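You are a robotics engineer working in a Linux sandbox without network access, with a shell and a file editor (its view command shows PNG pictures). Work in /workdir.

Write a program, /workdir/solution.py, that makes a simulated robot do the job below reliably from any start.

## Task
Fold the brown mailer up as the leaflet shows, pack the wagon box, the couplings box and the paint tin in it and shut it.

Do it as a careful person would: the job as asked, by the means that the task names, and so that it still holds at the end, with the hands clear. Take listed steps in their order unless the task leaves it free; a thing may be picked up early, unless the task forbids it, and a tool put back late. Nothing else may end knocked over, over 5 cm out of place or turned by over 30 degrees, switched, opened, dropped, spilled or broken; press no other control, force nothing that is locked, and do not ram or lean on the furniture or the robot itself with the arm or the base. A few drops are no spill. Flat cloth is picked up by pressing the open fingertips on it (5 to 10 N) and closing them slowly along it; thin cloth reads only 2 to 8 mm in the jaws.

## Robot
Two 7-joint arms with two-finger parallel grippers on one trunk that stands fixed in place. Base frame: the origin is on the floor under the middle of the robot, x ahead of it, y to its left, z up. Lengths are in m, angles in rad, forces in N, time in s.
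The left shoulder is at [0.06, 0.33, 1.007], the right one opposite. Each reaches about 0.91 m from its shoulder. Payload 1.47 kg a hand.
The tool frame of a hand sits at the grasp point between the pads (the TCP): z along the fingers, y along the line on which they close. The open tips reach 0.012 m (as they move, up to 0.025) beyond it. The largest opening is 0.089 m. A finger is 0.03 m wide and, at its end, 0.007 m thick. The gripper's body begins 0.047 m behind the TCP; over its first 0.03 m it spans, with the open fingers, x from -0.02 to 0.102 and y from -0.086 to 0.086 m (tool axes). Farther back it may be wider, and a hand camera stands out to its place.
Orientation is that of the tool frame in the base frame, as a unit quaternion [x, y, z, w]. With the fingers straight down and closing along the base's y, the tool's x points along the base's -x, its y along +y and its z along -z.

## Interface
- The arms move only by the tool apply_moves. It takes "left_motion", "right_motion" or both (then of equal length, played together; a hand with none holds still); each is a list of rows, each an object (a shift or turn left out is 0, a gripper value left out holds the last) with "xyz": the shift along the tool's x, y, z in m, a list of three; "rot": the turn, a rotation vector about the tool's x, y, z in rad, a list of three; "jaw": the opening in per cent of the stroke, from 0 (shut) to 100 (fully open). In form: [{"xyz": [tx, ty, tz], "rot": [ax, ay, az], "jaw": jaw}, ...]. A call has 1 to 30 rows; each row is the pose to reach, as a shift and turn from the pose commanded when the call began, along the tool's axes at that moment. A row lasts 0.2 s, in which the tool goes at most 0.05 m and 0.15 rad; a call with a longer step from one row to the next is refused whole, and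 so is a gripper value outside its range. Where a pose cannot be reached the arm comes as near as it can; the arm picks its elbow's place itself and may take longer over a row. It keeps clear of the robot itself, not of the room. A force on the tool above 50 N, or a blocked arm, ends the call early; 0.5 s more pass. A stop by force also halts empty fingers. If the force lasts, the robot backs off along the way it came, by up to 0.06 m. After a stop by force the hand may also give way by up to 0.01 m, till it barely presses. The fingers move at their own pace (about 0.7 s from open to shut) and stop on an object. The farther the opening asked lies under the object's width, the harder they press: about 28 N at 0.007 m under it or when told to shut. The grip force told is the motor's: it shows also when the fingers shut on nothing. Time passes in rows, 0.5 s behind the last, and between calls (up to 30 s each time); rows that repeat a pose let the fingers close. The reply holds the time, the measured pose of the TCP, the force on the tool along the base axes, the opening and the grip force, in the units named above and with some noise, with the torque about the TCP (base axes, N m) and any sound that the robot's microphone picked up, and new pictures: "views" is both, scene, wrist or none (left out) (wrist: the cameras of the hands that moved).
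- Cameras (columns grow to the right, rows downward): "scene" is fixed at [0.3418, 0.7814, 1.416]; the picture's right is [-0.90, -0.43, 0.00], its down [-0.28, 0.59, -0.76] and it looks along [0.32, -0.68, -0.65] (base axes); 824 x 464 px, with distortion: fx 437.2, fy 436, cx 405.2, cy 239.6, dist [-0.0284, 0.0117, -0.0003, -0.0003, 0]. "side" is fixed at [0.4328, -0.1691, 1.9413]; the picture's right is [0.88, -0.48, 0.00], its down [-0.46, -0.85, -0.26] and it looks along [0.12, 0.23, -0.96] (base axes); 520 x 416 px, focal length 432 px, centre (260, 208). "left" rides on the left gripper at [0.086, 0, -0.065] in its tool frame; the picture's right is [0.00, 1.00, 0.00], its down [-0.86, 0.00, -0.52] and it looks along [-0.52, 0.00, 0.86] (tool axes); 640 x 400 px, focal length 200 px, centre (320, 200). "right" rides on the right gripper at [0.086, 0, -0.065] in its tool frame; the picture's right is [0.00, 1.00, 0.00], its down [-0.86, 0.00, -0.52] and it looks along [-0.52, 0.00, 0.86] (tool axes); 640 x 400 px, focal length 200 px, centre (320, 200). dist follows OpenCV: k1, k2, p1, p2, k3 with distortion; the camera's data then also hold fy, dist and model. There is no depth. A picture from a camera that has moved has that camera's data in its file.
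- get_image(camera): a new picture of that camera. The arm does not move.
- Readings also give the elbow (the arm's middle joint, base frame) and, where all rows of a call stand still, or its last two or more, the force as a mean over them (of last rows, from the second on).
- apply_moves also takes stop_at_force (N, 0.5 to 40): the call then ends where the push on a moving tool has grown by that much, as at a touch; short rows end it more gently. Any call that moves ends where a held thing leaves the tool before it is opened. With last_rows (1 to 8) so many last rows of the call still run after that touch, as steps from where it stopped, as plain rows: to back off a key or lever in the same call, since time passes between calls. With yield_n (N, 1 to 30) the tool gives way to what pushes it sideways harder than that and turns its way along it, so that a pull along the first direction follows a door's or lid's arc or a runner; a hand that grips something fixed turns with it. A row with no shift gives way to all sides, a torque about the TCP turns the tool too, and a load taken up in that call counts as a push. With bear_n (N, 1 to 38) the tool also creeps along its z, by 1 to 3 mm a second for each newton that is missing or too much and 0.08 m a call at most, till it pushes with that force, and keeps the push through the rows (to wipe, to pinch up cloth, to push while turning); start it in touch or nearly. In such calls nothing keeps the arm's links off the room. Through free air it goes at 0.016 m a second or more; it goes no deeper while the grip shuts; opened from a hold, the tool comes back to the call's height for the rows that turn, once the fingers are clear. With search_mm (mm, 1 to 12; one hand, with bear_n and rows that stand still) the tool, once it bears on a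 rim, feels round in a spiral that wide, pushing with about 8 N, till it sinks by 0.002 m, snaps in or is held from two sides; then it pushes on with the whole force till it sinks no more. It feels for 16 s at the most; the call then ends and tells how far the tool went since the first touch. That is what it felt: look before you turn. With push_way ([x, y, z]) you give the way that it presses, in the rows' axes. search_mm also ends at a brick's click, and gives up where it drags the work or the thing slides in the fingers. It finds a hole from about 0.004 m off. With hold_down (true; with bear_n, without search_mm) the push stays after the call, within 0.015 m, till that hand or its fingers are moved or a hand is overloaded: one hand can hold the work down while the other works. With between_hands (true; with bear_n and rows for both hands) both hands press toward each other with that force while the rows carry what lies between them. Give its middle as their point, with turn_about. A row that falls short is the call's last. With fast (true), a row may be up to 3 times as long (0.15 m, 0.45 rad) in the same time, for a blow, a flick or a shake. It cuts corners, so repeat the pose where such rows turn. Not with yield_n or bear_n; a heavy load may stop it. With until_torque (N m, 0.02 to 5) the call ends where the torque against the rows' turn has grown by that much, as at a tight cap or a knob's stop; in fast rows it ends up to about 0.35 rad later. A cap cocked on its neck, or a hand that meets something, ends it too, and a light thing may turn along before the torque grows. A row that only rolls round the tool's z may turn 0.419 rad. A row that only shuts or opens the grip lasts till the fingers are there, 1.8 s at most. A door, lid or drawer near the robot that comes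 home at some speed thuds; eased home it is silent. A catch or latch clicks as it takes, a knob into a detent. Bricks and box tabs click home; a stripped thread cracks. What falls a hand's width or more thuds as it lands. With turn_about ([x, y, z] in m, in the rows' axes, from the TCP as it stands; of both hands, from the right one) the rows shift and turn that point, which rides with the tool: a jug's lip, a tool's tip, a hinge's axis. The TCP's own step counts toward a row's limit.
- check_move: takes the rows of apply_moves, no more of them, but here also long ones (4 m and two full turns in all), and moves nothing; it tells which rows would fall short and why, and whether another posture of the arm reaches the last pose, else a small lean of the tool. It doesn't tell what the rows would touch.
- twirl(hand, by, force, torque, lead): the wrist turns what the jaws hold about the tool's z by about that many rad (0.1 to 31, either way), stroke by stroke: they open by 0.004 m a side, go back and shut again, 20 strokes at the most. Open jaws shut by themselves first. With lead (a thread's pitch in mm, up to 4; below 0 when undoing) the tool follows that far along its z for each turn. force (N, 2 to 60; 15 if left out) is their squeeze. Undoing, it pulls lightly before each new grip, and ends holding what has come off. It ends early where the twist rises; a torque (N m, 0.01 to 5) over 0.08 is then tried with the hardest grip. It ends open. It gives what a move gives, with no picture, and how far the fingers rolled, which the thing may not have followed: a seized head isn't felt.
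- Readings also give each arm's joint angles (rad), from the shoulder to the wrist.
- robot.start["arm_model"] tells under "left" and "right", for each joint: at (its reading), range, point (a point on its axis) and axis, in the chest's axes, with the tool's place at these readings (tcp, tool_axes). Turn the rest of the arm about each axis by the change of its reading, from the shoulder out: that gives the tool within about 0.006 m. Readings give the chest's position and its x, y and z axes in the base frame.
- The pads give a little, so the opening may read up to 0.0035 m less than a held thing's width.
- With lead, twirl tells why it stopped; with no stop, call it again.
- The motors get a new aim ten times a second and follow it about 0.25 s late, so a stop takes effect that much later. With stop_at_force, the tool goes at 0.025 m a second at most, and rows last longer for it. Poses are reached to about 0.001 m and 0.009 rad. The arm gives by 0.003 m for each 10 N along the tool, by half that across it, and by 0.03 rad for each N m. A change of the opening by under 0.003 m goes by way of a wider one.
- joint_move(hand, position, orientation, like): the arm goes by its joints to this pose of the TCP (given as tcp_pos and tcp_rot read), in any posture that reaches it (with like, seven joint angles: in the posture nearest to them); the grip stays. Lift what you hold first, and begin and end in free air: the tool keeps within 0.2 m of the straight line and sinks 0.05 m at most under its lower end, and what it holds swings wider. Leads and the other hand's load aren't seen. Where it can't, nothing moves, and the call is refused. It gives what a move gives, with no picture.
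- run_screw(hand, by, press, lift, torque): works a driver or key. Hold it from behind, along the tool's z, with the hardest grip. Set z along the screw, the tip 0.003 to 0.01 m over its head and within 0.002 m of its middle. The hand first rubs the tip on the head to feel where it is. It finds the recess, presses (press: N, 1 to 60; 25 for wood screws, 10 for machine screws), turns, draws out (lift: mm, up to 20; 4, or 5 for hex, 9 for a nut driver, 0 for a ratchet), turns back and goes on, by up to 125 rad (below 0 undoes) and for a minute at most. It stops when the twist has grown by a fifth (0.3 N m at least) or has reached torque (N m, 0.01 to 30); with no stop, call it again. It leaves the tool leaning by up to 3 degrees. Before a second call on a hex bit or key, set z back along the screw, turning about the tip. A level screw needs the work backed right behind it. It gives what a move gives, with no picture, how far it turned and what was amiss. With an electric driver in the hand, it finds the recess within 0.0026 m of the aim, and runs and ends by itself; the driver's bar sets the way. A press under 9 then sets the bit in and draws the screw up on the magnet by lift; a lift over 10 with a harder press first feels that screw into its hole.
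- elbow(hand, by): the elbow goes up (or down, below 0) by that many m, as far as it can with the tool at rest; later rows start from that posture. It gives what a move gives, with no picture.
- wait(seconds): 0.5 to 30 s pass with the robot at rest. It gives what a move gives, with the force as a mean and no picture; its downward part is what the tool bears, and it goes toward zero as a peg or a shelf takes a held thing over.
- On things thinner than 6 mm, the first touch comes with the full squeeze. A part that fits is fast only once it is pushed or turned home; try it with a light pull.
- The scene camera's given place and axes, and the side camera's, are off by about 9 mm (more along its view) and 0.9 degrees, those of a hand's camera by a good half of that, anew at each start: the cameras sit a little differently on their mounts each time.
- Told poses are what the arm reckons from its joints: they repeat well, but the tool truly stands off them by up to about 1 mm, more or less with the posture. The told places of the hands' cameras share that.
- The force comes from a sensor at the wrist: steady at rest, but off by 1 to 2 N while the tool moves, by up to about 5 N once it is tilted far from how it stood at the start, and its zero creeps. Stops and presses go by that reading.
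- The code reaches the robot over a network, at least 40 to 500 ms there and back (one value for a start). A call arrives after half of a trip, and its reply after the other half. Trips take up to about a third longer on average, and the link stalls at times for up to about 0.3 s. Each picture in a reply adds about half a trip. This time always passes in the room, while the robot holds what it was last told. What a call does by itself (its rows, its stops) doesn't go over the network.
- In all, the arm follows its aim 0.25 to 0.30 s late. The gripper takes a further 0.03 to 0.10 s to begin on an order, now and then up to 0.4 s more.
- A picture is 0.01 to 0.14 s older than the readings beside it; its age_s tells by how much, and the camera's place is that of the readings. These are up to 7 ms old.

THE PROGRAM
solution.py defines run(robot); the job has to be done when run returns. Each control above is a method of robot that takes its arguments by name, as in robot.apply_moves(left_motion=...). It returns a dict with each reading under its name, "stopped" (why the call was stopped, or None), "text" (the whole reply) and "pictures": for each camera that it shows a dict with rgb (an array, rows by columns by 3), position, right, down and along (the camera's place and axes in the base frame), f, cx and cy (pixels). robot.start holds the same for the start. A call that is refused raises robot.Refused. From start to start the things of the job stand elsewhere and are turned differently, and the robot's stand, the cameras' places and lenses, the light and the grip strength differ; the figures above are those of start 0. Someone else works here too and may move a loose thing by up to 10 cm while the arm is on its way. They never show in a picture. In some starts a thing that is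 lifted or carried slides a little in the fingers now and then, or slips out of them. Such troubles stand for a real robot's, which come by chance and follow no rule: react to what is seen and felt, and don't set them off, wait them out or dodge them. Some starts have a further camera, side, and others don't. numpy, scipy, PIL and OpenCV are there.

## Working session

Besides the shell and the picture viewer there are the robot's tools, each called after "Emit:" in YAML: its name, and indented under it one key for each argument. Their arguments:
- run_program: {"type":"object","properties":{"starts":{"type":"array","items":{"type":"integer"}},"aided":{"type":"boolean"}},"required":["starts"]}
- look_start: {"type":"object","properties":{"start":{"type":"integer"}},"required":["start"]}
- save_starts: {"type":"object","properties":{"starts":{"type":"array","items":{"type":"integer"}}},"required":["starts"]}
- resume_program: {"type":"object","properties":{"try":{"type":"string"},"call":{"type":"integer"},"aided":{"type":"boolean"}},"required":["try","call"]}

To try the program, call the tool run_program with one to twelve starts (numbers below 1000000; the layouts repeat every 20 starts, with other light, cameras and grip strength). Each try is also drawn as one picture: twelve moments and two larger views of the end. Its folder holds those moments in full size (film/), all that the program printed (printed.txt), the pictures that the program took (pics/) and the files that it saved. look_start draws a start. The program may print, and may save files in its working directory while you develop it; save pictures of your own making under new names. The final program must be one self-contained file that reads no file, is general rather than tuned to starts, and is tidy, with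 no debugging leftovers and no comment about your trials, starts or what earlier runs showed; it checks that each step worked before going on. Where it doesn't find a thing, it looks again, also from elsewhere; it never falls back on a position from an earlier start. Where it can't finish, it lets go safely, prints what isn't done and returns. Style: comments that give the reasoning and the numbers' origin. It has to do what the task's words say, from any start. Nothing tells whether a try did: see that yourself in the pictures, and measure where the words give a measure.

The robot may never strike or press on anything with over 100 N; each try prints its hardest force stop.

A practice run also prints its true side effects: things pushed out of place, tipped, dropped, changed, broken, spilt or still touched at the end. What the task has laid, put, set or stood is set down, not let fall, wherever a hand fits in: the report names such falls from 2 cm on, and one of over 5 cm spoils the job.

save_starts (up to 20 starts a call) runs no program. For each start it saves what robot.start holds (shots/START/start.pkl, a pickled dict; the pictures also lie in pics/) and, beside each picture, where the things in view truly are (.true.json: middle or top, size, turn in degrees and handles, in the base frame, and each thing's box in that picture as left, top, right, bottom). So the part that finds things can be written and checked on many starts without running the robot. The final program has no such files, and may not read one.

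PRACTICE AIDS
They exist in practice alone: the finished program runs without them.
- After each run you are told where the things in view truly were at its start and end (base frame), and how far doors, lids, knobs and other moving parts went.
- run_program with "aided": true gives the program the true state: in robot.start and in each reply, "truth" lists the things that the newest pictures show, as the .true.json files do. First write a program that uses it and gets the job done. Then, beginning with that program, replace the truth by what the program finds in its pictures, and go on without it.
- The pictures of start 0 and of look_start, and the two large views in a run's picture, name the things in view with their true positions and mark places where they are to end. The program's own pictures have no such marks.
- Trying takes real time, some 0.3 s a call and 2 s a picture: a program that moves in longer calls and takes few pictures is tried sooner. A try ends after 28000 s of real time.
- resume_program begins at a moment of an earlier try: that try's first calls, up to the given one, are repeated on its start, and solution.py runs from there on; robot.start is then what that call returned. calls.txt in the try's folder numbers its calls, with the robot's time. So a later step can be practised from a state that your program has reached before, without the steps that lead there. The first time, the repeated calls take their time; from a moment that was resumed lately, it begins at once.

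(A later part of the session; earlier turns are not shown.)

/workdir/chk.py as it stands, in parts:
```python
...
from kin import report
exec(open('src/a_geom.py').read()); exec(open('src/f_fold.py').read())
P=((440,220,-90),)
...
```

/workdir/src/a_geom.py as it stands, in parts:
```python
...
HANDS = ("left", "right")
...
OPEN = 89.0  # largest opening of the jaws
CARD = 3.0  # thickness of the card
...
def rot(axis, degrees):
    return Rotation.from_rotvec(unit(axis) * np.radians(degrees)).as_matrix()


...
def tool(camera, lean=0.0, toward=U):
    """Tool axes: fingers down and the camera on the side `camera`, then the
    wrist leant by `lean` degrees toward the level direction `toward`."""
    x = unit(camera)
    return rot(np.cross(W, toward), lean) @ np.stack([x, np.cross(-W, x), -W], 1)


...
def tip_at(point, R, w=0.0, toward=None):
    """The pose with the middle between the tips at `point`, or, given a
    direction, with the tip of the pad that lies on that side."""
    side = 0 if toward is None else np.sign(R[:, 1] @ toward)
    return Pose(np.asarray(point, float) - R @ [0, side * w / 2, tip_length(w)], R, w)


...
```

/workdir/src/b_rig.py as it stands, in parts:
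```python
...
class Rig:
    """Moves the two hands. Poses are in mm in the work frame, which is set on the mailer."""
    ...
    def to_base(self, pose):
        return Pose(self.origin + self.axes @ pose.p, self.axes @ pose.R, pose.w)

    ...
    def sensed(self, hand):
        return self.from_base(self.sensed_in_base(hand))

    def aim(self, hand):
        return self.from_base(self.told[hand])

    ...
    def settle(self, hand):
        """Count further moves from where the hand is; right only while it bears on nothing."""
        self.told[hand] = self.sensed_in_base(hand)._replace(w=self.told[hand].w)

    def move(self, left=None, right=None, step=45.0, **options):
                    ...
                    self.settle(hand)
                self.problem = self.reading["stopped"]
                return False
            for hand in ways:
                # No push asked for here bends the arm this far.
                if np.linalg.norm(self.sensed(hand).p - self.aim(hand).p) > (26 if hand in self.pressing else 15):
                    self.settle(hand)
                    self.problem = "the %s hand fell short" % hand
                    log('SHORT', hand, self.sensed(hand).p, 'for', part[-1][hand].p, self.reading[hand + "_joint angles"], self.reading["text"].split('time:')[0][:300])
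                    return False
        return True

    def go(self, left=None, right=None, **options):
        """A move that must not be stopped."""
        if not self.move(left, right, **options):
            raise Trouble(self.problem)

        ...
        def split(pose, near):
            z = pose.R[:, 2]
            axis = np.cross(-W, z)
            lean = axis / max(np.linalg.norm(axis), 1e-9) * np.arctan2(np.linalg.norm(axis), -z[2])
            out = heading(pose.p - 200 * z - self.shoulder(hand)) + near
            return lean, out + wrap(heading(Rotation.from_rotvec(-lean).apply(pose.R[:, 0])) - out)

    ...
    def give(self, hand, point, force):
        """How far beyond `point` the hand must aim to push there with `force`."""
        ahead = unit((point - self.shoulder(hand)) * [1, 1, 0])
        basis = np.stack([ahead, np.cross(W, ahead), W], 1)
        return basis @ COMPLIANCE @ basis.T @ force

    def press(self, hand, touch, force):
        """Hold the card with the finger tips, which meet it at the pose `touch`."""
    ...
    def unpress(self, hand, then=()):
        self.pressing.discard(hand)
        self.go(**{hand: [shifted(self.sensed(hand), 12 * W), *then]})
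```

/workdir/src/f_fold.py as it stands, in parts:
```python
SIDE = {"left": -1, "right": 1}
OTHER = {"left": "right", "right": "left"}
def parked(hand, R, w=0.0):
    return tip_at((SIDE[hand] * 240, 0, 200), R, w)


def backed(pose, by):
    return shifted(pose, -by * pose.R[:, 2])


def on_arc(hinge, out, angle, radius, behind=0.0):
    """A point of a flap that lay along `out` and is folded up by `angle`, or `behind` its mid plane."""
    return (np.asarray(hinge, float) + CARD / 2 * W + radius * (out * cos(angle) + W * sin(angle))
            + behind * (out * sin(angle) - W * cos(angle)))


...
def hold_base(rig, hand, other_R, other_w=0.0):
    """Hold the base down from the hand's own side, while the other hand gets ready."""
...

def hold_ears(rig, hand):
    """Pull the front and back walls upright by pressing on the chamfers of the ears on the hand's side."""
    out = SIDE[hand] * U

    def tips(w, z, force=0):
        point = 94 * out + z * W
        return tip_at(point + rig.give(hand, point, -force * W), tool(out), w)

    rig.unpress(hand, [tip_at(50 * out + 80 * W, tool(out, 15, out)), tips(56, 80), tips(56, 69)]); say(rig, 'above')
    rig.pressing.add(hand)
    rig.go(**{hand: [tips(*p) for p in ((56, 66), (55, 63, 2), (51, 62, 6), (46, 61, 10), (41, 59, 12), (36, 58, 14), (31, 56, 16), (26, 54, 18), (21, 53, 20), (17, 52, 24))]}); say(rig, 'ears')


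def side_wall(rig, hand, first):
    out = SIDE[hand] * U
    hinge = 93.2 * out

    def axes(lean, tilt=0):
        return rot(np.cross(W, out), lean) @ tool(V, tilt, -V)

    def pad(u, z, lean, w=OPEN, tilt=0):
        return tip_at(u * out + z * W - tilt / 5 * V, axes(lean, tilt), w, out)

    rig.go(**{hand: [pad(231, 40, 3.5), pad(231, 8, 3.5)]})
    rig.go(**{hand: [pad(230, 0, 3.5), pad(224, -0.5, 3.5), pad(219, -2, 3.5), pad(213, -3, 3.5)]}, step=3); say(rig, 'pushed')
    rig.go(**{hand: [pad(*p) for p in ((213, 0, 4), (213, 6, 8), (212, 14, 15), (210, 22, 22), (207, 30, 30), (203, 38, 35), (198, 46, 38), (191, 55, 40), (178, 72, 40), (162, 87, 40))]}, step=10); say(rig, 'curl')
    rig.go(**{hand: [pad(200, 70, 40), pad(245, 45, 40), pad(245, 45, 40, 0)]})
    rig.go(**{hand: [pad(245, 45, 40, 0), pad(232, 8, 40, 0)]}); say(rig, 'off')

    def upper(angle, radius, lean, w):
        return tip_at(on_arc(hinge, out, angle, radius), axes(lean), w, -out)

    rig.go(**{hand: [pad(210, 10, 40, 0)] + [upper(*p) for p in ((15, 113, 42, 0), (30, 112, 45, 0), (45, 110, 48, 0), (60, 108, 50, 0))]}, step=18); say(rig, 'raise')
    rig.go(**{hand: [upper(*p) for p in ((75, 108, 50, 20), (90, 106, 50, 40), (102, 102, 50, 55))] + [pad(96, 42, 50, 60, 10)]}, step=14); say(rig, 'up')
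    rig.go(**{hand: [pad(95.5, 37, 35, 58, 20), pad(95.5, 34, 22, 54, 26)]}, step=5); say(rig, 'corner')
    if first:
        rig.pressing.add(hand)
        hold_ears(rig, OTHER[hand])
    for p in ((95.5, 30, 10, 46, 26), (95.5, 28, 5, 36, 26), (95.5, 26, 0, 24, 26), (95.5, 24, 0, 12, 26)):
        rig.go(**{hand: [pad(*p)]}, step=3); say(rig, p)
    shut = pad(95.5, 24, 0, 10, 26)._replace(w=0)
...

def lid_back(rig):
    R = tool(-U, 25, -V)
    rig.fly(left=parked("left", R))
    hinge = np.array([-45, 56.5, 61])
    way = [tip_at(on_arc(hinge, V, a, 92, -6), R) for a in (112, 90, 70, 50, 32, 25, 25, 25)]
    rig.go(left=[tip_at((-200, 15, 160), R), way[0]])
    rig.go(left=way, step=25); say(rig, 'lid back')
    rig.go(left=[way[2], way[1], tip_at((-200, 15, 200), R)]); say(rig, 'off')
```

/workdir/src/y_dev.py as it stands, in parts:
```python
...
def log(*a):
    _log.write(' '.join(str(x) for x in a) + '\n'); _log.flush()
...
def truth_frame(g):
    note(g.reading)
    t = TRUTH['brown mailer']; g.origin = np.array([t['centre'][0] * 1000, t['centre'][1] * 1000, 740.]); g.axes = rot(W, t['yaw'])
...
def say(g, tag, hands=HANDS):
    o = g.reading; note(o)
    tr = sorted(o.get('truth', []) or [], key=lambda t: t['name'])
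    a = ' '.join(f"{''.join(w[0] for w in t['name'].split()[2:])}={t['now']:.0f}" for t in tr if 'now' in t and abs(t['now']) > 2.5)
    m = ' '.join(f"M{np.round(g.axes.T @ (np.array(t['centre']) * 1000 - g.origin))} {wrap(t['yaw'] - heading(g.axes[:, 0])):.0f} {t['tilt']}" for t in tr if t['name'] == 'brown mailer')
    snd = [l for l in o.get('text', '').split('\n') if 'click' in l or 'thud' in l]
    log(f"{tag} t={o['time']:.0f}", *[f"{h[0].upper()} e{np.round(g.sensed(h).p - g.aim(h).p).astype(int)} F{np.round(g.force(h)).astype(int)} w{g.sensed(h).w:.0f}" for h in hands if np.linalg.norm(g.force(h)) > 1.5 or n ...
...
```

```bash
cd /workdir && ./lg 035 7 | cut -c1-250 | tail -4; tail -22 runs/035_start7/log.txt | head -8 | cut -c1-300; ls runs/035_start12/film
```

```text
off t=143 L e[-1.1 4.6 8.9] F[-1.1 -0.7 18.2] w0 R e[0.4 -0.3 0.7] F[-0.1 0.4 0.7] w0 | bw=65 fw=70 lbe=80 lfe=85 l=10 rfe=81 rwt=1 M[0 0 1] 0 0
END t=147 L e[-0.3 -1.5 -1.3] F[-0.1 0 0.1] w0 R e[0 0.1 0.4] F[-0.3 0.4 0.5] w0 | lbe=80 lfe=85 rbe=79 rfe=81 rwt=1 M[0 0 1] 0 0
TROUBLE the right hand fell short ['side_wall:361', 'go:166']
13:44:28
off t=98 L e[ 0.1 -0.3 -0.5] F[ 0.1 -0.  -0.3] w0 R e[-3.2  3.8 13.7] F[ 1.1 -0.8 19.6] w0 | bw=65 fw=74 l=10 rfe=-1 rwt=1 M[0. 0. 1.] 0 0 | 
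ear t=106 L e[-0.2 -0.  -1. ] F[-0.4  0.2  0.5] w0 R e[-3.2  3.8 13.7] F[ 0.7 -0.8 19.9] w0 | bw=65 fw=69 lbe=80 lfe=153 rfe=-1 rwt=1 M[0. 0. 1.] 0 0 | 
off t=109 L e[-0.5 -0.5 -1.3] F[ 0.1 -0.1  0. ] w0 R e[-3.2  3.8 13.7] F[ 1.  -0.7 19.4] w0 | bw=65 fw=69 lfe=85 l=10 rfe=-1 rwt=1 M[0. 0. 1.] 0 0 | 
END t=113 L e[ 0.5 -0.  -0.5] F[ 0.5 -0.3  0. ] w0 R e[-0.2  0.2 -1. ] F[-0.2  0.1  0.4] w0 | lbe=80 lfe=85 rfe=-1 rwt=1 M[0. 0. 1.] 0 0 | 
ear t=131 L e[-1.2  4.6  8.9] F[-0.5 -0.8 18.6] w0 R e[ 0.5 -1.3 -0.2] F[-0.4  0.   1.1] w0 | bw=65 fw=69 lbe=80 lfe=85 rbe=146 rfe=-1 rwt=1 M[0. 0. 1.] 0 0 | 
off t=134 L e[-1.2  4.6  8.9] F[-0.8 -1.2 19.2] w0 R e[ 0.5 -1.   0.1] F[-0.3  0.6  0.7] w0 | bw=65 fw=69 lbe=80 lfe=85 l=10 rbe=80 rwt=1 M[0. 0. 1.] 0 0 | 
ear t=140 L e[-1.1  4.6  8.9] F[-0.5 -0.6 18.2] w0 R e[ 0.6 -0.8  0.4] F[-0.2  0.7  0.9] w0 | bw=65 fw=71 lbe=80 lfe=85 rbe=80 rfe=148 rwt=1 M[0. 0. 1.] 0 0 | 
off t=143 L e[-1.1  4.6  8.9] F[-1.1 -0.7 18.2] w0 R e[ 0.4 -0.3  0.7] F[-0.1  0.4  0.7] w0 | bw=65 fw=70 lbe=80 lfe=85 l=10 rfe=81 rwt=1 M[0. 0. 1.] 0 0 | 
00_0s.png
01_12s.png
02_33s.png
03_45s.png
04_57s.png
05_78s.png
06_89s.png
07_106s.png
08_122s.png
09_139s.png
10_164s.png
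11_173s.png
```

View /workdir/runs/035_start12/film.png

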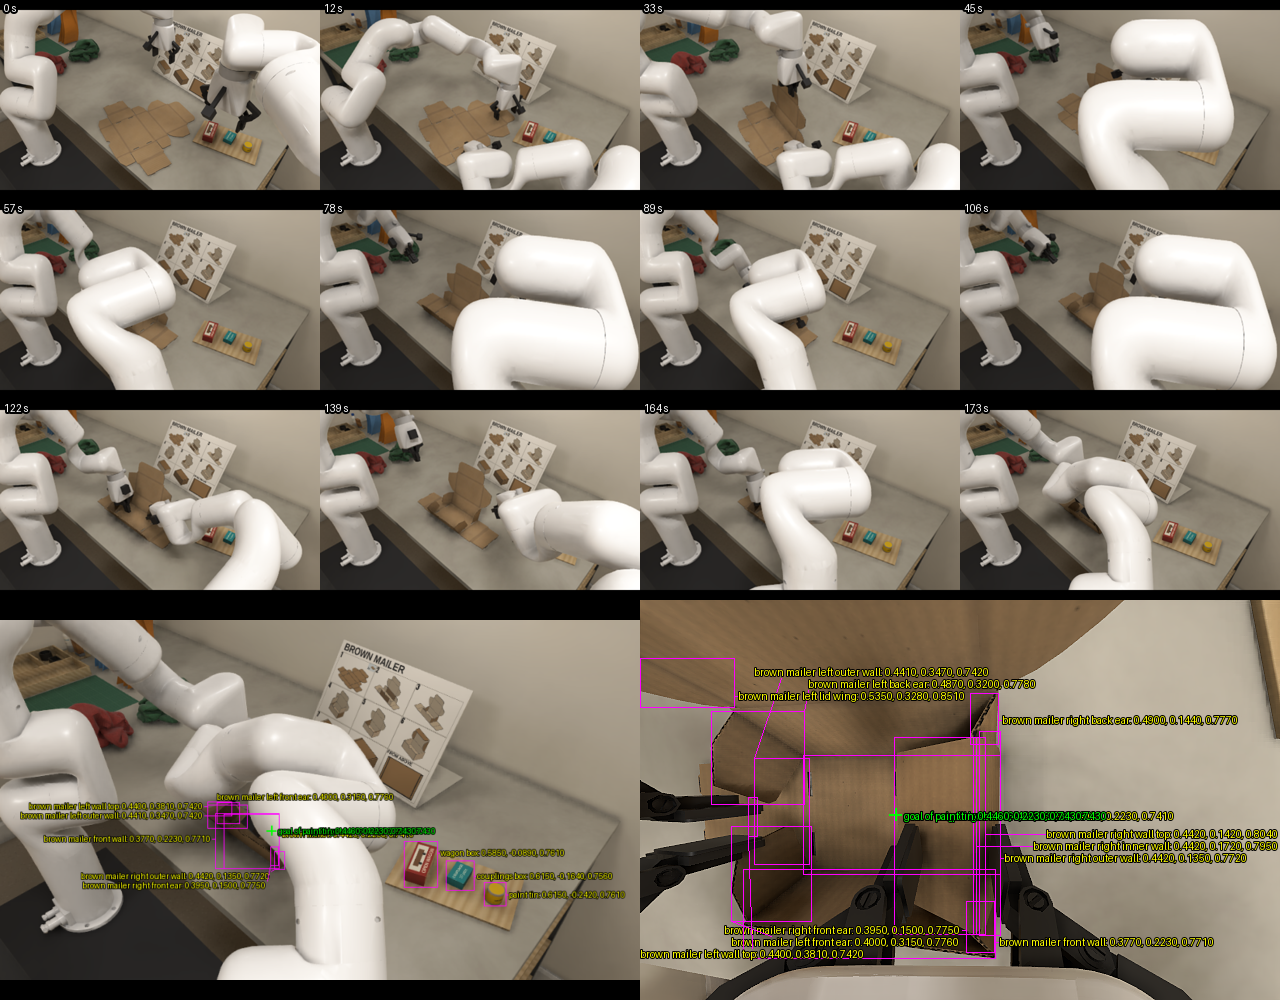

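```bash
cd /workdir && tail -14 runs/035_start7/log.txt | cut -c1-300; tail -5 runs/035_start7/calls.txt; grep -n "" runs/035_start12/calls.txt | sed -n '52,60p' | tr '\n' ' '; sed -n 361p runs/035_start7/solution.py
```

```text
END t=147 L e[-0.3 -1.5 -1.3] F[-0.1  0.   0.1] w0 R e[-0.   0.1  0.4] F[-0.3  0.4  0.5] w0 | lbe=80 lfe=85 rbe=79 rfe=81 rwt=1 M[0. 0. 1.] 0 0 | 
time: 156.9
left_tcp_pos: [0.437, 0.2749, 0.7708]
left_tcp_rot: [0.697, 0.697, -0.117, 0.124]
left_force: [-2.1, 1.7, 19.4]
left_wrist_torque: [0.22, 0.04, 0.02]
left_gripper_width: 0.0
left_grasp_force: 21.8
left_joint angles: [0.051, 0.136, -0.012, 2.552, 0.712, 0.545, 0.977]
left_elbow: [0.1519, 0.3261, 1.29]
right_tcp_pos: [0.4379, -0.021, 0.9489]
right_tcp_rot: [0.998, -0.02, 0.007, -0.061]
r
TROUBLE the right hand fell short ['side_wall:361', 'go:166']
57 152.0 s apply_moves
58 153.1 s apply_moves
59 154.7 s apply_moves
60 155.8 s apply_moves
61 156.9 s apply_moves
52:52 131.2 s apply_moves 53:53 134.4 s apply_moves 54:54 135.7 s apply_moves 55:55 138.7 s apply_moves 56:56 140.8 s apply_moves 57:57 143.6 s apply_moves 58:58 144.5 s apply_moves 59:59 145.7 s apply_moves 60:60 146.5 s apply_moves     rig.go(**{hand: [pad(231, 40, 3.5), pad(231, 8, 3.5)]})
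```

View /workdir/runs/035_start7/film/11_157s.png

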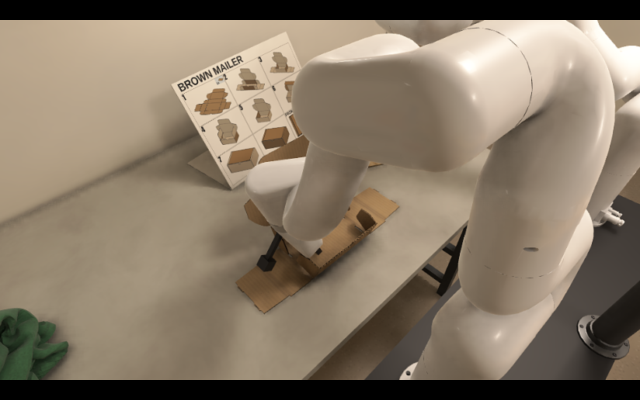

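```bash
cd /workdir && python3 - <<'E'
s=open('src/b_rig.py').read()
s=s.replace('''self.reading["text"].split('time:')[0][:300])''','''[l for l in self.reading["text"].split('\\n') if not l.startswith(('left_', 'right_', 'time', 'chest', 'truth'))])''')
open('src/b_rig.py','w').write(s)
s=open('src/f_fold.py').read()
i=s.index('def hold_ears'); j=s.index('def lid_back')
s=s[:i]+'''def hold_ears(rig, hand):
    """Pull the front and back walls upright by pressing on the chamfers of the ears on the hand's side."""
    out = SIDE[hand] * U

    def tips(w, z, force=0):
        point = 96 * out + z * W
        return tip_at(point + rig.give(hand, point, -force * W), tool(out), w)

    rig.unpress(hand, [tip_at(50 * out + 85 * W, tool(out, 15, out)), tips(78, 85), tips(78, 70)]); say(rig, 'above')
    rig.pressing.add(hand)
    rig.go(**{hand: [tips(78, 66, f) for f in (0, 8, 16, 22)]}); say(rig, 'on ears')
    rig.go(**{hand: [tips(w, z, 24) for w, z in ((74, 65.5), (70, 65), (66, 64.5), (62, 64), (58, 63), (54, 62), (50, 61))]}); say(rig, 'half')
    rig.go(**{hand: [tips(w, z, 24) for w, z in ((46, 60), (42, 59), (38, 58), (34, 57), (30, 56), (26, 55), (22, 54))]}); say(rig, 'ears')


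def side_wall(rig, hand, first):
    out = SIDE[hand] * U
    hinge = 93.2 * out

    def axes(lean, tilt=0):
        return rot(np.cross(W, out), lean) @ tool(V, tilt, -V)

    def pad(u, z, lean, w=OPEN, tilt=0):
        return tip_at(u * out + z * W - tilt / 5 * V, axes(lean, tilt), w, out)

    rig.go(**{hand: [pad(231, 40, 3.5), pad(231, 8, 3.5)]})
    rig.go(**{hand: [pad(230, 0, 3.5), pad(224, -0.5, 3.5), pad(219, -2, 3.5), pad(213, -3, 3.5)]}, step=3); say(rig, 'pushed')
    rig.go(**{hand: [pad(*p) for p in ((213, 0, 4), (213, 6, 8), (212, 14, 15), (210, 22, 22), (207, 30, 30), (203, 38, 35), (198, 46, 38), (191, 55, 40))]}, step=10)
    rig.go(**{hand: [pad(*p) for p in ((178, 72, 40), (162, 87, 40), (140, 100, 40), (118, 107, 40))]}, step=15); say(rig, 'curl')
    rig.go(**{hand: [pad(160, 95, 40), pad(200, 70, 40), pad(235, 55, 40), pad(235, 55, 40, 0), pad(235, 40, 40, 0)]}); say(rig, 'off')
    if first:
        hold_ears(rig, OTHER[hand])

    def upper(angle, radius, lean, w):
        return tip_at(on_arc(hinge, out, angle, radius), axes(lean), w, -out)

    rig.go(**{hand: [upper(*p) for p in ((15, 125, 42, 0), (30, 120, 45, 0), (45, 115, 48, 0), (60, 110, 50, 0))]}, step=18); say(rig, 'raise')
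    rig.go(**{hand: [upper(*p) for p in ((75, 108, 50, 20), (90, 106, 50, 40), (102, 102, 50, 55))] + [pad(96, 42, 50, 60, 10)]}, step=14); say(rig, 'up')
    for p in ((95.5, 37, 35, 58, 20), (95.5, 34, 22, 54, 26), (95.5, 30, 10, 46, 26), (95.5, 28, 5, 36, 26), (95.5, 26, 0, 24, 26), (95.5, 24, 0, 12, 26)):
        rig.go(**{hand: [pad(*p)]}, step=4); say(rig, p)
    shut = pad(95.5, 24, 0, 10, 26)._replace(w=0)
    rig.go(**{hand: [shut] * 4}); say(rig, 'pinch')
    rig.go(**{hand: [shut._replace(w=30)] * 3}); say(rig, 'open')
    rig.go(**{hand: [backed(shut._replace(w=30), 90), parked(hand, shut.R)]}); say(rig, 'away')


'''+s[j:]
open('src/f_fold.py','w').write(s)
E
cat >> src/y_dev.py <<'E'
def joints(g, tag=''):
    log(tag, *[f"{h[0].upper()} q{np.array(g.reading[h + '_joint angles'])} el{np.round(np.array(g.reading[h + '_elbow']) * 1000)}" for h in HANDS])
E
cat > exp.py <<'E'
@guarded
def run(g):
    g=Rig(g); truth_frame(g); joints(g); log(g.robot.start['arm_model']['right']['range'])
    hold_base(g,'left',tool(V),OPEN); truth_frame(g); joints(g)
    r=g.robot.check_move(right_motion=[{'xyz':[0,0,0.15]}]); log(r['text'][:600])
    p=g.to_base(parked('right',tool(V),OPEN))
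    g.unpress('left')
    t=g.reading['time']
    g.reading=g.robot.joint_move(hand='right',position=list(p.p/1000),orientation=list(Rotation.from_matrix(p.R).as_quat()),like=[0.7,0,0,1.8,0,1.2,0.7]); g.settle('right'); joints(g,g.reading['time']-t)
    g.press('left',tip_at(-45*U+CARD*W,tool(-U,20,-U)),-18*W)
    side_wall(g,'right',True); g.unpress('left',[backed(g.sensed('left'),60),parked('left',g.aim('left').R)]); truth_frame(g); say(g,'END')
E
./mk; sed -n '55,57p' runs/035_start7/calls.txt
```

```text
built
13:46:24
55 147.3 s apply_moves
56 149.7 s apply_moves
57 152.0 s apply_moves
```

Emit:
resume_program:
  try: "035_start7"
  call: 55
  aided: true

```text
start 7: the program ran to its end; ended at 239 s after 32 calls; force stops 0; side effects: none; picture: runs/036_start7/film.png
truly, at the start (base frame, m): brown mailer middle [0.361, 0.179, 0.741], turned -74.0 degrees; wagon box middle [0.565, -0.185, 0.761], turned 157.0 degrees; brown mailer inside top [0.365, 0.18, 0.743], turned -74.0 degrees; couplings box middle [0.592, -0.109, 0.756], turned 146.0 degrees; paint tin middle [0.643, -0.051, 0.761], turned 153.0 degrees; brown mailer back wall middle [0.445, 0.203, 0.741], turned to -0.0 degrees (shut 90.0, open 0.0); brown mailer left back ear middle [0.412, 0.313, 0.741], turned to 0.0 degrees (shut 90.0, open 0.0); brown mailer lid middle [0.527, 0.226, 0.741], turned to -0.0 degrees (shut 90.0, open 0.0); brown mailer left outer wall middle [0.327, 0.298, 0.741], turned to -0.0 degrees (shut 90.0, open 0.0); brown mailer right back ear middle [0.475, 0.092, 0.741], turned to 0.0 degrees (shut 90.0, open 0.0); brown mailer right inner wall middle [0.413, -0.005, 0.741], turned to 0.0 degrees (shut 90.0, open 0.0); brown mailer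 front wall middle [0.278, 0.155, 0.741], turned to 0.0 degrees (shut 90.0, open 0.0); brown mailer left lid wing middle [0.499, 0.327, 0.741], turned to 0.0 degrees (shut 90.0, open 0.0); brown mailer right outer wall middle [0.395, 0.059, 0.741], turned to -0.0 degrees (shut 90.0, open 0.0); goods board middle [0.599, -0.118, 0.743], turned 153.0 degrees; brown mailer left wall top middle [0.318, 0.331, 0.741], turned to 0.0 degrees (shut 90.0, open 0.0)
truly, at the end (base frame, m): brown mailer middle [0.438, 0.219, 0.741], turned -90.0 degrees; wagon box middle [0.565, -0.185, 0.761], turned 157.0 degrees; brown mailer inside top [0.442, 0.219, 0.743], turned -90.0 degrees; couplings box middle [0.592, -0.109, 0.756], turned 146.0 degrees; paint tin middle [0.643, -0.051, 0.761], turned 153.0 degrees; brown mailer left lid wing middle [0.527, 0.324, 0.853], turned to -1.5 degrees (shut 90.0, open 0.0); brown mailer right lid wing middle [0.528, 0.115, 0.853], turned to -0.0 degrees (shut 90.0, open 0.0); brown mailer right wall top middle [0.439, 0.088, 0.792], turned to 53.5 degrees (shut 90.0, open 0.0); brown mailer right inner wall middle [0.439, 0.117, 0.804], turned to 58.7 degrees (shut 90.0, open 0.0); brown mailer left inner wall middle [0.436, 0.41, 0.742], turned to -0.0 degrees (shut 90.0, open 0.0); brown mailer right outer wall middle [0.439, 0.106, 0.765], turned to 50.9 degrees (shut 90.0, open 0.0); brown mailer right front ear middle [0.398, 0.125, 0.776], turned to 81.0 degrees (shut 90.0, open 0.0); brown mailer left wall top middle [0.436, 0.377, 0.742], turned to -0.0 degrees (shut 90.0, open 0.0); brown mailer right back ear middle [0.481, 0.125, 0.777], turned to 80.1 degrees (shut 90.0, open 0.0); brown mailer left back ear middle [0.48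, 0.314, 0.777], turned to 79.3 degrees (shut 90.0, open 0.0); brown mailer left front ear middle [0.397, 0.312, 0.776], turned to 82.2 degrees (shut 90.0, open 0.0)
truly, parts that move: brown mailer back wall turns from 90 (shut) to 0 (open) degrees: -0 at the start, -0 to 132.9 on the way, 89.3 at the end; brown mailer left back ear turns from 90 (shut) to 0 (open) degrees: 0 at the start, 0 to 147 on the way, 79.3 at the end; brown mailer lid turns from 90 (shut) to 0 (open) degrees: -0 at the start, -0.1 to 25.4 on the way, -0.1 at the end; brown mailer left outer wall turns from 90 (shut) to 0 (open) degrees: -0 at the start, -0 to 0.7 on the way, 0.5 at the end; brown mailer right back ear turns from 90 (shut) to 0 (open) degrees: 0 at the start, 0 to 145.8 on the way, 80.1 at the end; brown mailer right inner wall turns from 90 (shut) to 0 (open) degrees: 0 at the start, 0 to 106.3 on the way, 58.7 at the end; brown mailer front wall turns from 90 (shut) to 0 (open) degrees: 0 at the start, 0 to 135.6 on the way, 90.8 at the end; brown mailer left lid wing turns from 90 (shut) to 0 (open) degrees: 0 at the start, -1.6 to 0 on the way, -1.5 at the end
```

```bash
cd /workdir && ./lg | cut -c1-330
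```

```text
runs/036_start7
 L q[-0.2 -0.1 -0.3 2.2 0.3 1.3 0.9] el[78 350 1303] R q[2.3 -1.2 -1.2 2.2 1.9 -0.7 -1.3] el[274 -499 1125]
[[-3.05433, 3.05433], [-2.02458, 2.05949], [-3.05433, 3.05433], [-0.05236, 3.15905], [-3.05433, 3.05433], [-1.65806, 3.10669], [-3.05433, 3.05433]]
 L q[0.1 0.1 0 2.6 0.7 0.5 1] el[151 326 1290] R q[3.1 -1.1 -1.6 1.5 2.1 -1.5 -1.7] el[320 -299 1148]
right hand would fall short: row 1 (row 1: joint 1 at its end (1 is at the shoulder); short by 0.02 m and 0.0 rad; another posture of the arm reaches the last pose)
4.699999999999989 L q[0.1 0.1 0 2.6 0.7 0.6 1] el[140 327 1294] R q[0.8 0.1 -0.1 2 0 1.1 0.7] el[117 -281 1295]
pushed t=171 L e[-1 5 9] F[-3 0 18] w0 R e[5 2 3] F[9 -2 9] w89 | bw=64 fw=70 lbe=80 lfe=85 rbe=79 rfe=81 M[0 0 1] 0 0
curl t=177 L e[-1 5 9] F[-3 -1 19] w0 | bw=64 fw=70 lbe=80 lfe=85 rbe=79 riw=8 row=68 rwt=10 M[0 0 1] 0 0
off t=179 L e[-1 5 9] F[-3 -1 18] w0 | bw=64 fw=70 lbe=80 lfe=85 l=10 row=31 rwt=3 M[0 0 1] 0 0
above t=181 | bw=64 fw=70 lbe=80 lfe=85 l=10 rwt=3 M[0 -1 1] 0 0
on ears t=184 L e[0 2 3] F[0 0 6] w79 | bw=75 fw=77 lbe=80 lfe=84 l=7 rwt=3 M[0 -1 1] 0 0
half t=187 L e[0 3 5] F[0 0 8] w50 | bw=82 fw=88 lbe=80 lfe=85 l=3 rwt=3 M[0 -1 1] 0 0
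ears t=214 L e[1 2 5] F[-1 -1 9] w21 | bw=89 fw=90 lbe=81 lfe=85 rwt=3 M[0 -1 1] 0 0
raise t=217 L e[1 2 5] F[-1 -1 10] w21 | lbe=81 lfe=85 rbe=86 rfe=87 riw=4 row=58 rwt=6 M[0 -1 2] 0 0
up t=220 L e[1 2 5] F[0 -1 8] w21 R e[1 0 0] F[1 2 2] w60 | lbe=81 lfe=86 rbe=90 rfe=90 riw=12 row=90 rwt=47 M[0 -1 1] 0 0
(95.5, 37, 35, 58, 20) t=222 L e[1 2 4] F[0 -1 8] w21 R e[0 0 -1] F[0 0 2] w58 | lbe=81 lfe=86 rbe=90 rfe=90 riw=10 row=90 rwt=80 M[0 -1 1] 0 0
(95.5, 34, 22, 54, 26) t=223 L e[0 2 4] F[0 0 8] w21 R e[1 0 0] F[0 0 2] w54 | lbe=81 lfe=86 rbe=90 rfe=90 riw=11 row=90 rwt=99 M[0 -1 1] 0 0
(95.5, 30, 10, 46, 26) t=225 L e[0 2 4] F[0 -1 8] w21 R e[0 0 -1] F[-2 0 1] w46 | fw=90 lbe=81 lfe=85 rbe=90 rfe=90 riw=33 row=90 rwt=99 M[1 0 1] 0 0
(95.5, 28, 5, 36, 26) t=226 L e[1 2 4] F[0 0 7] w21 R e[0 1 1] F[-1 1 2] w36 | fw=90 lbe=80 lfe=84 rbe=90 rfe=90 riw=47 row=90 rwt=99 M[1 1 1] 0 0
(95.5, 26, 0, 24, 26) t=228 L e[1 2 4] F[1 -1 8] w21 R e[0 0 1] F[-4 1 3] w25 | fw=90 lbe=80 lfe=83 rbe=90 rfe=90 riw=61 row=90 rwt=98 M[2 0 1] 0 0
(95.5, 24, 0, 12, 26) t=229 L e[1 2 4] F[0 -1 7] w21 R e[-4 0 4] F[-4 0 7] w20 | fw=90 lbe=79 lfe=83 rbe=89 rfe=90 riw=82 row=89 rwt=85 M[3 1 1] 1 0
pinch t=231 L e[1 2 4] F[0 -1 7] w21 R e[-3 0 4] F[-2 -1 8] w18 | fw=90 lbe=79 lfe=83 rbe=89 rfe=90 riw=90 row=89 rwt=79 M[3 1 1] 1 0
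open t=234 L e[0 2 4] F[0 -1 7] w21 R e[-2 0 5] F[0 0 0] w30 | fw=90 lbe=79 lfe=83 rbe=90 rfe=90 riw=106 row=90 rwt=70 M[2 1 2] 0 0
away t=236 L e[0 2 4] F[-1 -1 8] w21 | bw=89 fw=91 lbe=79 lfe=83 M[2 1 2] 0 0
END t=238 | lbe=79 lfe=82 rbe=80 rfe=81 riw=59 row=51 rwt=54 M[0 0 1] 0 0
13:52:59
```

```bash
cd /workdir
sed -n '69,88p' runs/036_start7/calls.txt | tr '\n' ';'; cat runs/036_start7/printed.txt | tail -5
```

```text
69 174.4 s apply_moves;70 176.9 s apply_moves;71 179.2 s apply_moves;72 181.4 s apply_moves;73 183.7 s apply_moves;74 187.2 s apply_moves;75 214.2 s apply_moves;76 216.7 s apply_moves;77 219.7 s apply_moves;78 221.5 s apply_moves;79 223.0 s apply_moves;80 225.1 s apply_moves;81 226.4 s apply_moves;82 227.8 s apply_moves;83 229.3 s apply_moves;84 231.1 s apply_moves;85 233.7 s apply_moves;86 236.2 s apply_moves;87 238.5 s apply_moves;
```

```bash
cd /workdir && cat > exp.py <<'E'
@guarded
def run(g):
    g=rig=Rig(g); truth_frame(g); g.pressing.add('left'); hand='right'; out=U
    def axes(lean, tilt=0):
        return rot(np.cross(W, out), lean) @ tool(V, tilt, -V)
    def pad(u, z, lean, w=OPEN, tilt=0):
        return tip_at(u * out + z * W - tilt / 5 * V, axes(lean, tilt), w, out)
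    g.told['left']=g.told['left']._replace(w=22); g.told['right']=g.told['right']._replace(w=60)
    rig.go(**{hand: [pad(*p) for p in ((95.5, 37, 35, 58, 20), (95.5, 34, 22, 54, 20), (95.5, 28, 10, 48, 20), (95.5, 22, 3, 42, 18), (95.5, 16, 0, 36, 15))]}, step=5); say(rig,'low')
    rig.go(**{hand: [pad(*p) for p in ((95.5, 13, 0, 28, 15), (95.5, 12, 0, 20, 15), (95.5, 12, 0, 14, 15))]}, step=5); say(rig,'14')
    shut = pad(95, 12, 0, 10, 15)._replace(w=0)
    for _ in range(3):
        rig.go(**{hand: [shut] * 2}); say(rig, 'pinch'); log(g.sensed(hand).w, g.reading['right_grasp_force'])
    rig.go(**{hand: [shut._replace(w=16)] * 2}); say(rig, 'ease')
    rig.go(**{hand: [shut] * 3}); say(rig, 'pinch'); log(g.sensed(hand).w)
    rig.go(**{hand: [shut._replace(w=30)] * 3}); say(rig, 'open')
    log([l for l in g.reading['text'].split('\n') if not l.startswith(('left_', 'right_', 'time', 'chest', 'truth'))])
    rig.go(**{hand: [backed(shut._replace(w=30), 90), parked(hand, shut.R)]}); say(rig, 'away')
    g.unpress('left',[backed(g.sensed('left'),60),parked('left',g.aim('left').R)]); truth_frame(g); say(g,'END')
E
./mk
```

```text
built
13:54:23
```

Emit:
resume_program:
  try: "036_start7"
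  call: 77
  aided: true

```text
start 7: the program ran to its end; ended at 228 s after 10 calls; force stops 0; side effects: none; picture: runs/037_start7/film.png
truly, at the start (base frame, m): brown mailer middle [0.361, 0.179, 0.741], turned -74.0 degrees; wagon box middle [0.565, -0.185, 0.761], turned 157.0 degrees; brown mailer inside top [0.365, 0.18, 0.743], turned -74.0 degrees; couplings box middle [0.592, -0.109, 0.756], turned 146.0 degrees; paint tin middle [0.643, -0.051, 0.761], turned 153.0 degrees; brown mailer back wall middle [0.445, 0.203, 0.741], turned to -0.0 degrees (shut 90.0, open 0.0); brown mailer left back ear middle [0.412, 0.313, 0.741], turned to 0.0 degrees (shut 90.0, open 0.0); brown mailer lid middle [0.527, 0.226, 0.741], turned to -0.0 degrees (shut 90.0, open 0.0); brown mailer left outer wall middle [0.327, 0.298, 0.741], turned to -0.0 degrees (shut 90.0, open 0.0); brown mailer right back ear middle [0.475, 0.092, 0.741], turned to 0.0 degrees (shut 90.0, open 0.0); brown mailer right inner wall middle [0.413, -0.005, 0.741], turned to 0.0 degrees (shut 90.0, open 0.0); brown mailer front wall middle [0.278, 0.155, 0.741], turned to 0.0 degrees (shut 90.0, open 0.0); brown mailer left lid wing middle [0.499, 0.327, 0.741], turned to 0.0 degrees (shut 90.0, open 0.0); brown mailer right outer wall middle [0.395, 0.059, 0.741], turned to -0.0 degrees (shut 90.0, open 0.0); goods board middle [0.599, -0.118, 0.743], turned 153.0 degrees; brown mailer left wall top middle [0.318, 0.331, 0.741], turned to 0.0 degrees (shut 90.0, open 0.0)
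truly, at the end (base frame, m): brown mailer middle [0.423, 0.212, 0.741], turned -95.0 degrees; wagon box middle [0.565, -0.185, 0.761], turned 157.0 degrees; brown mailer inside top [0.427, 0.212, 0.743], turned -95.0 degrees; couplings box middle [0.592, -0.109, 0.756], turned 146.0 degrees; paint tin middle [0.643, -0.051, 0.761], turned 153.0 degrees; brown mailer right lid wing middle [0.486, 0.103, 0.857], turned to -0.5 degrees (shut 90.0, open 0.0); brown mailer left lid wing middle [0.503, 0.311, 0.857], turned to -1.4 degrees (shut 90.0, open 0.0); brown mailer right wall top middle [0.416, 0.123, 0.803], turned to 74.8 degrees (shut 90.0, open 0.0); brown mailer left inner wall middle [0.439, 0.403, 0.742], turned to -0.0 degrees (shut 90.0, open 0.0); brown mailer left wall top middle [0.436, 0.37, 0.742], turned to -0.0 degrees (shut 90.0, open 0.0); brown mailer right back ear middle [0.452, 0.12, 0.774], turned to 89.8 degrees (shut 90.0, open 0.0); brown mailer right outer wall middle [0.416, 0.119, 0.772], turned to 89.7 degrees (shut 90.0, open 0.0); brown mailer right inner wall middle [0.416, 0.126, 0.774], turned to 104.3 degrees (shut 90.0, open 0.0); brown mailer tuck flap middle [0.504, 0.206, 0.938], turned to 1.1 degrees (shut 90.0, open 0.0); brown mailer left back ear middle [0.469, 0.31, 0.773], turned to 63.3 degrees (shut 90.0, open 0.0); brown mailer left front ear middle [0.395, 0.311, 0.773], turned to 75.1 degrees (shut 90.0, open 0.0)
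truly, parts that move: brown mailer back wall turns from 90 (shut) to 0 (open) degrees: -0 at the start, -0 to 88.3 on the way, 82.6 at the end; brown mailer left back ear turns from 90 (shut) to 0 (open) degrees: 0 at the start, 0 to 83 on the way, 63.3 at the end; brown mailer lid turns from 90 (shut) to 0 (open) degrees: -0 at the start, -0 to 10.3 on the way, 0.3 at the end; brown mailer left outer wall turns from 90 (shut) to 0 (open) degrees: -0 at the start, -0 to 0.7 on the way, 0.2 at the end; brown mailer right back ear turns from 90 (shut) to 0 (open) degrees: 0 at the start, 0 to 90 on the way, 89.8 at the end; brown mailer right inner wall turns from 90 (shut) to 0 (open) degrees: 0 at the start, 0 to 110.1 on the way, 104.3 at the end; brown mailer front wall turns from 90 (shut) to 0 (open) degrees: 0 at the start, 0 to 91.3 on the way, 91.3 at the end; brown mailer left lid wing turns from 90 (shut) to 0 (open) degrees: 0 at the start, -1.4 to 0 on the way, -1.4 at the end
```

```bash
cd /workdir && ./lg | cut -c1-330
```

```text
runs/037_start7
low t=209 L e[0 0 -1] F[0 0 8] w22 R e[-1 0 0] F[-1 -1 2] w36 | fw=91 lbe=83 lfe=86 rbe=90 rfe=90 riw=56 row=90 rwt=99 M[-2 3 1] 2 0
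14 t=210 L e[0 0 -1] F[-1 1 6] w22 R e[-2 1 3] F[-3 0 4] w17 | fw=91 lbe=79 lfe=83 rbe=90 rfe=90 riw=97 row=89 rwt=74 M[1 4 1] 2 0
pinch t=212 L e[0 -1 -2] F[0 0 6] w21 R e[-1 1 3] F[0 -1 7] w10 | fw=91 lbe=79 lfe=83 rbe=90 rfe=90 riw=110 row=90 rwt=70 M[1 5 1] 1 0
9.6 27.9
pinch t=214 L e[0 -1 -2] F[-1 1 6] w20 R e[-1 1 3] F[0 -1 6] w10 | fw=91 lbe=79 lfe=83 rbe=90 rfe=90 riw=110 row=90 rwt=71 M[1 5 1] 1 0
9.6 27.3
pinch t=216 L e[-1 -1 -3] F[0 1 4] w21 R e[-1 1 3] F[0 -2 7] w10 | fw=91 lbe=78 lfe=82 rbe=90 rfe=90 riw=109 row=90 rwt=71 M[1 6 1] 1 0
9.6 27.7
ease t=219 L e[-1 0 -2] F[0 2 4] w20 R e[-1 0 3] F[0 0 0] w16 | fw=91 lbe=76 lfe=82 rbe=90 rfe=90 riw=106 row=90 rwt=73 M[2 5 1] 1 0
pinch t=221 L e[0 0 -2] F[-1 1 4] w24 R e[-1 0 3] F[1 -1 0] w9 | fw=90 lbe=73 lfe=82 rbe=90 rfe=90 riw=106 row=90 rwt=74 M[1 4 2] 1 0
9.2
open t=223 L e[0 -1 -2] F[0 2 4] w20 R e[-1 1 3] F[0 0 0] w30 | fw=91 lbe=71 lfe=81 rbe=90 rfe=90 riw=105 row=90 rwt=74 M[3 1 2] 0 0
["left joints allow a turn about the tool's z of: [4.538, -1.396]", "right joints allow a turn about the tool's z of: [5.061, -1.396]"]
away t=225 L e[0 -1 -3] F[0 1 4] w25 | bw=83 fw=91 lbe=61 lfe=77 M[7 -10 2] -5 0
END t=228 L e[0 0 -5] F[0 0 0] w0 | lbe=63 lfe=75 rbe=90 riw=104 row=90 rwt=75 M[0 0 1] 0 0
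13:56:49
```

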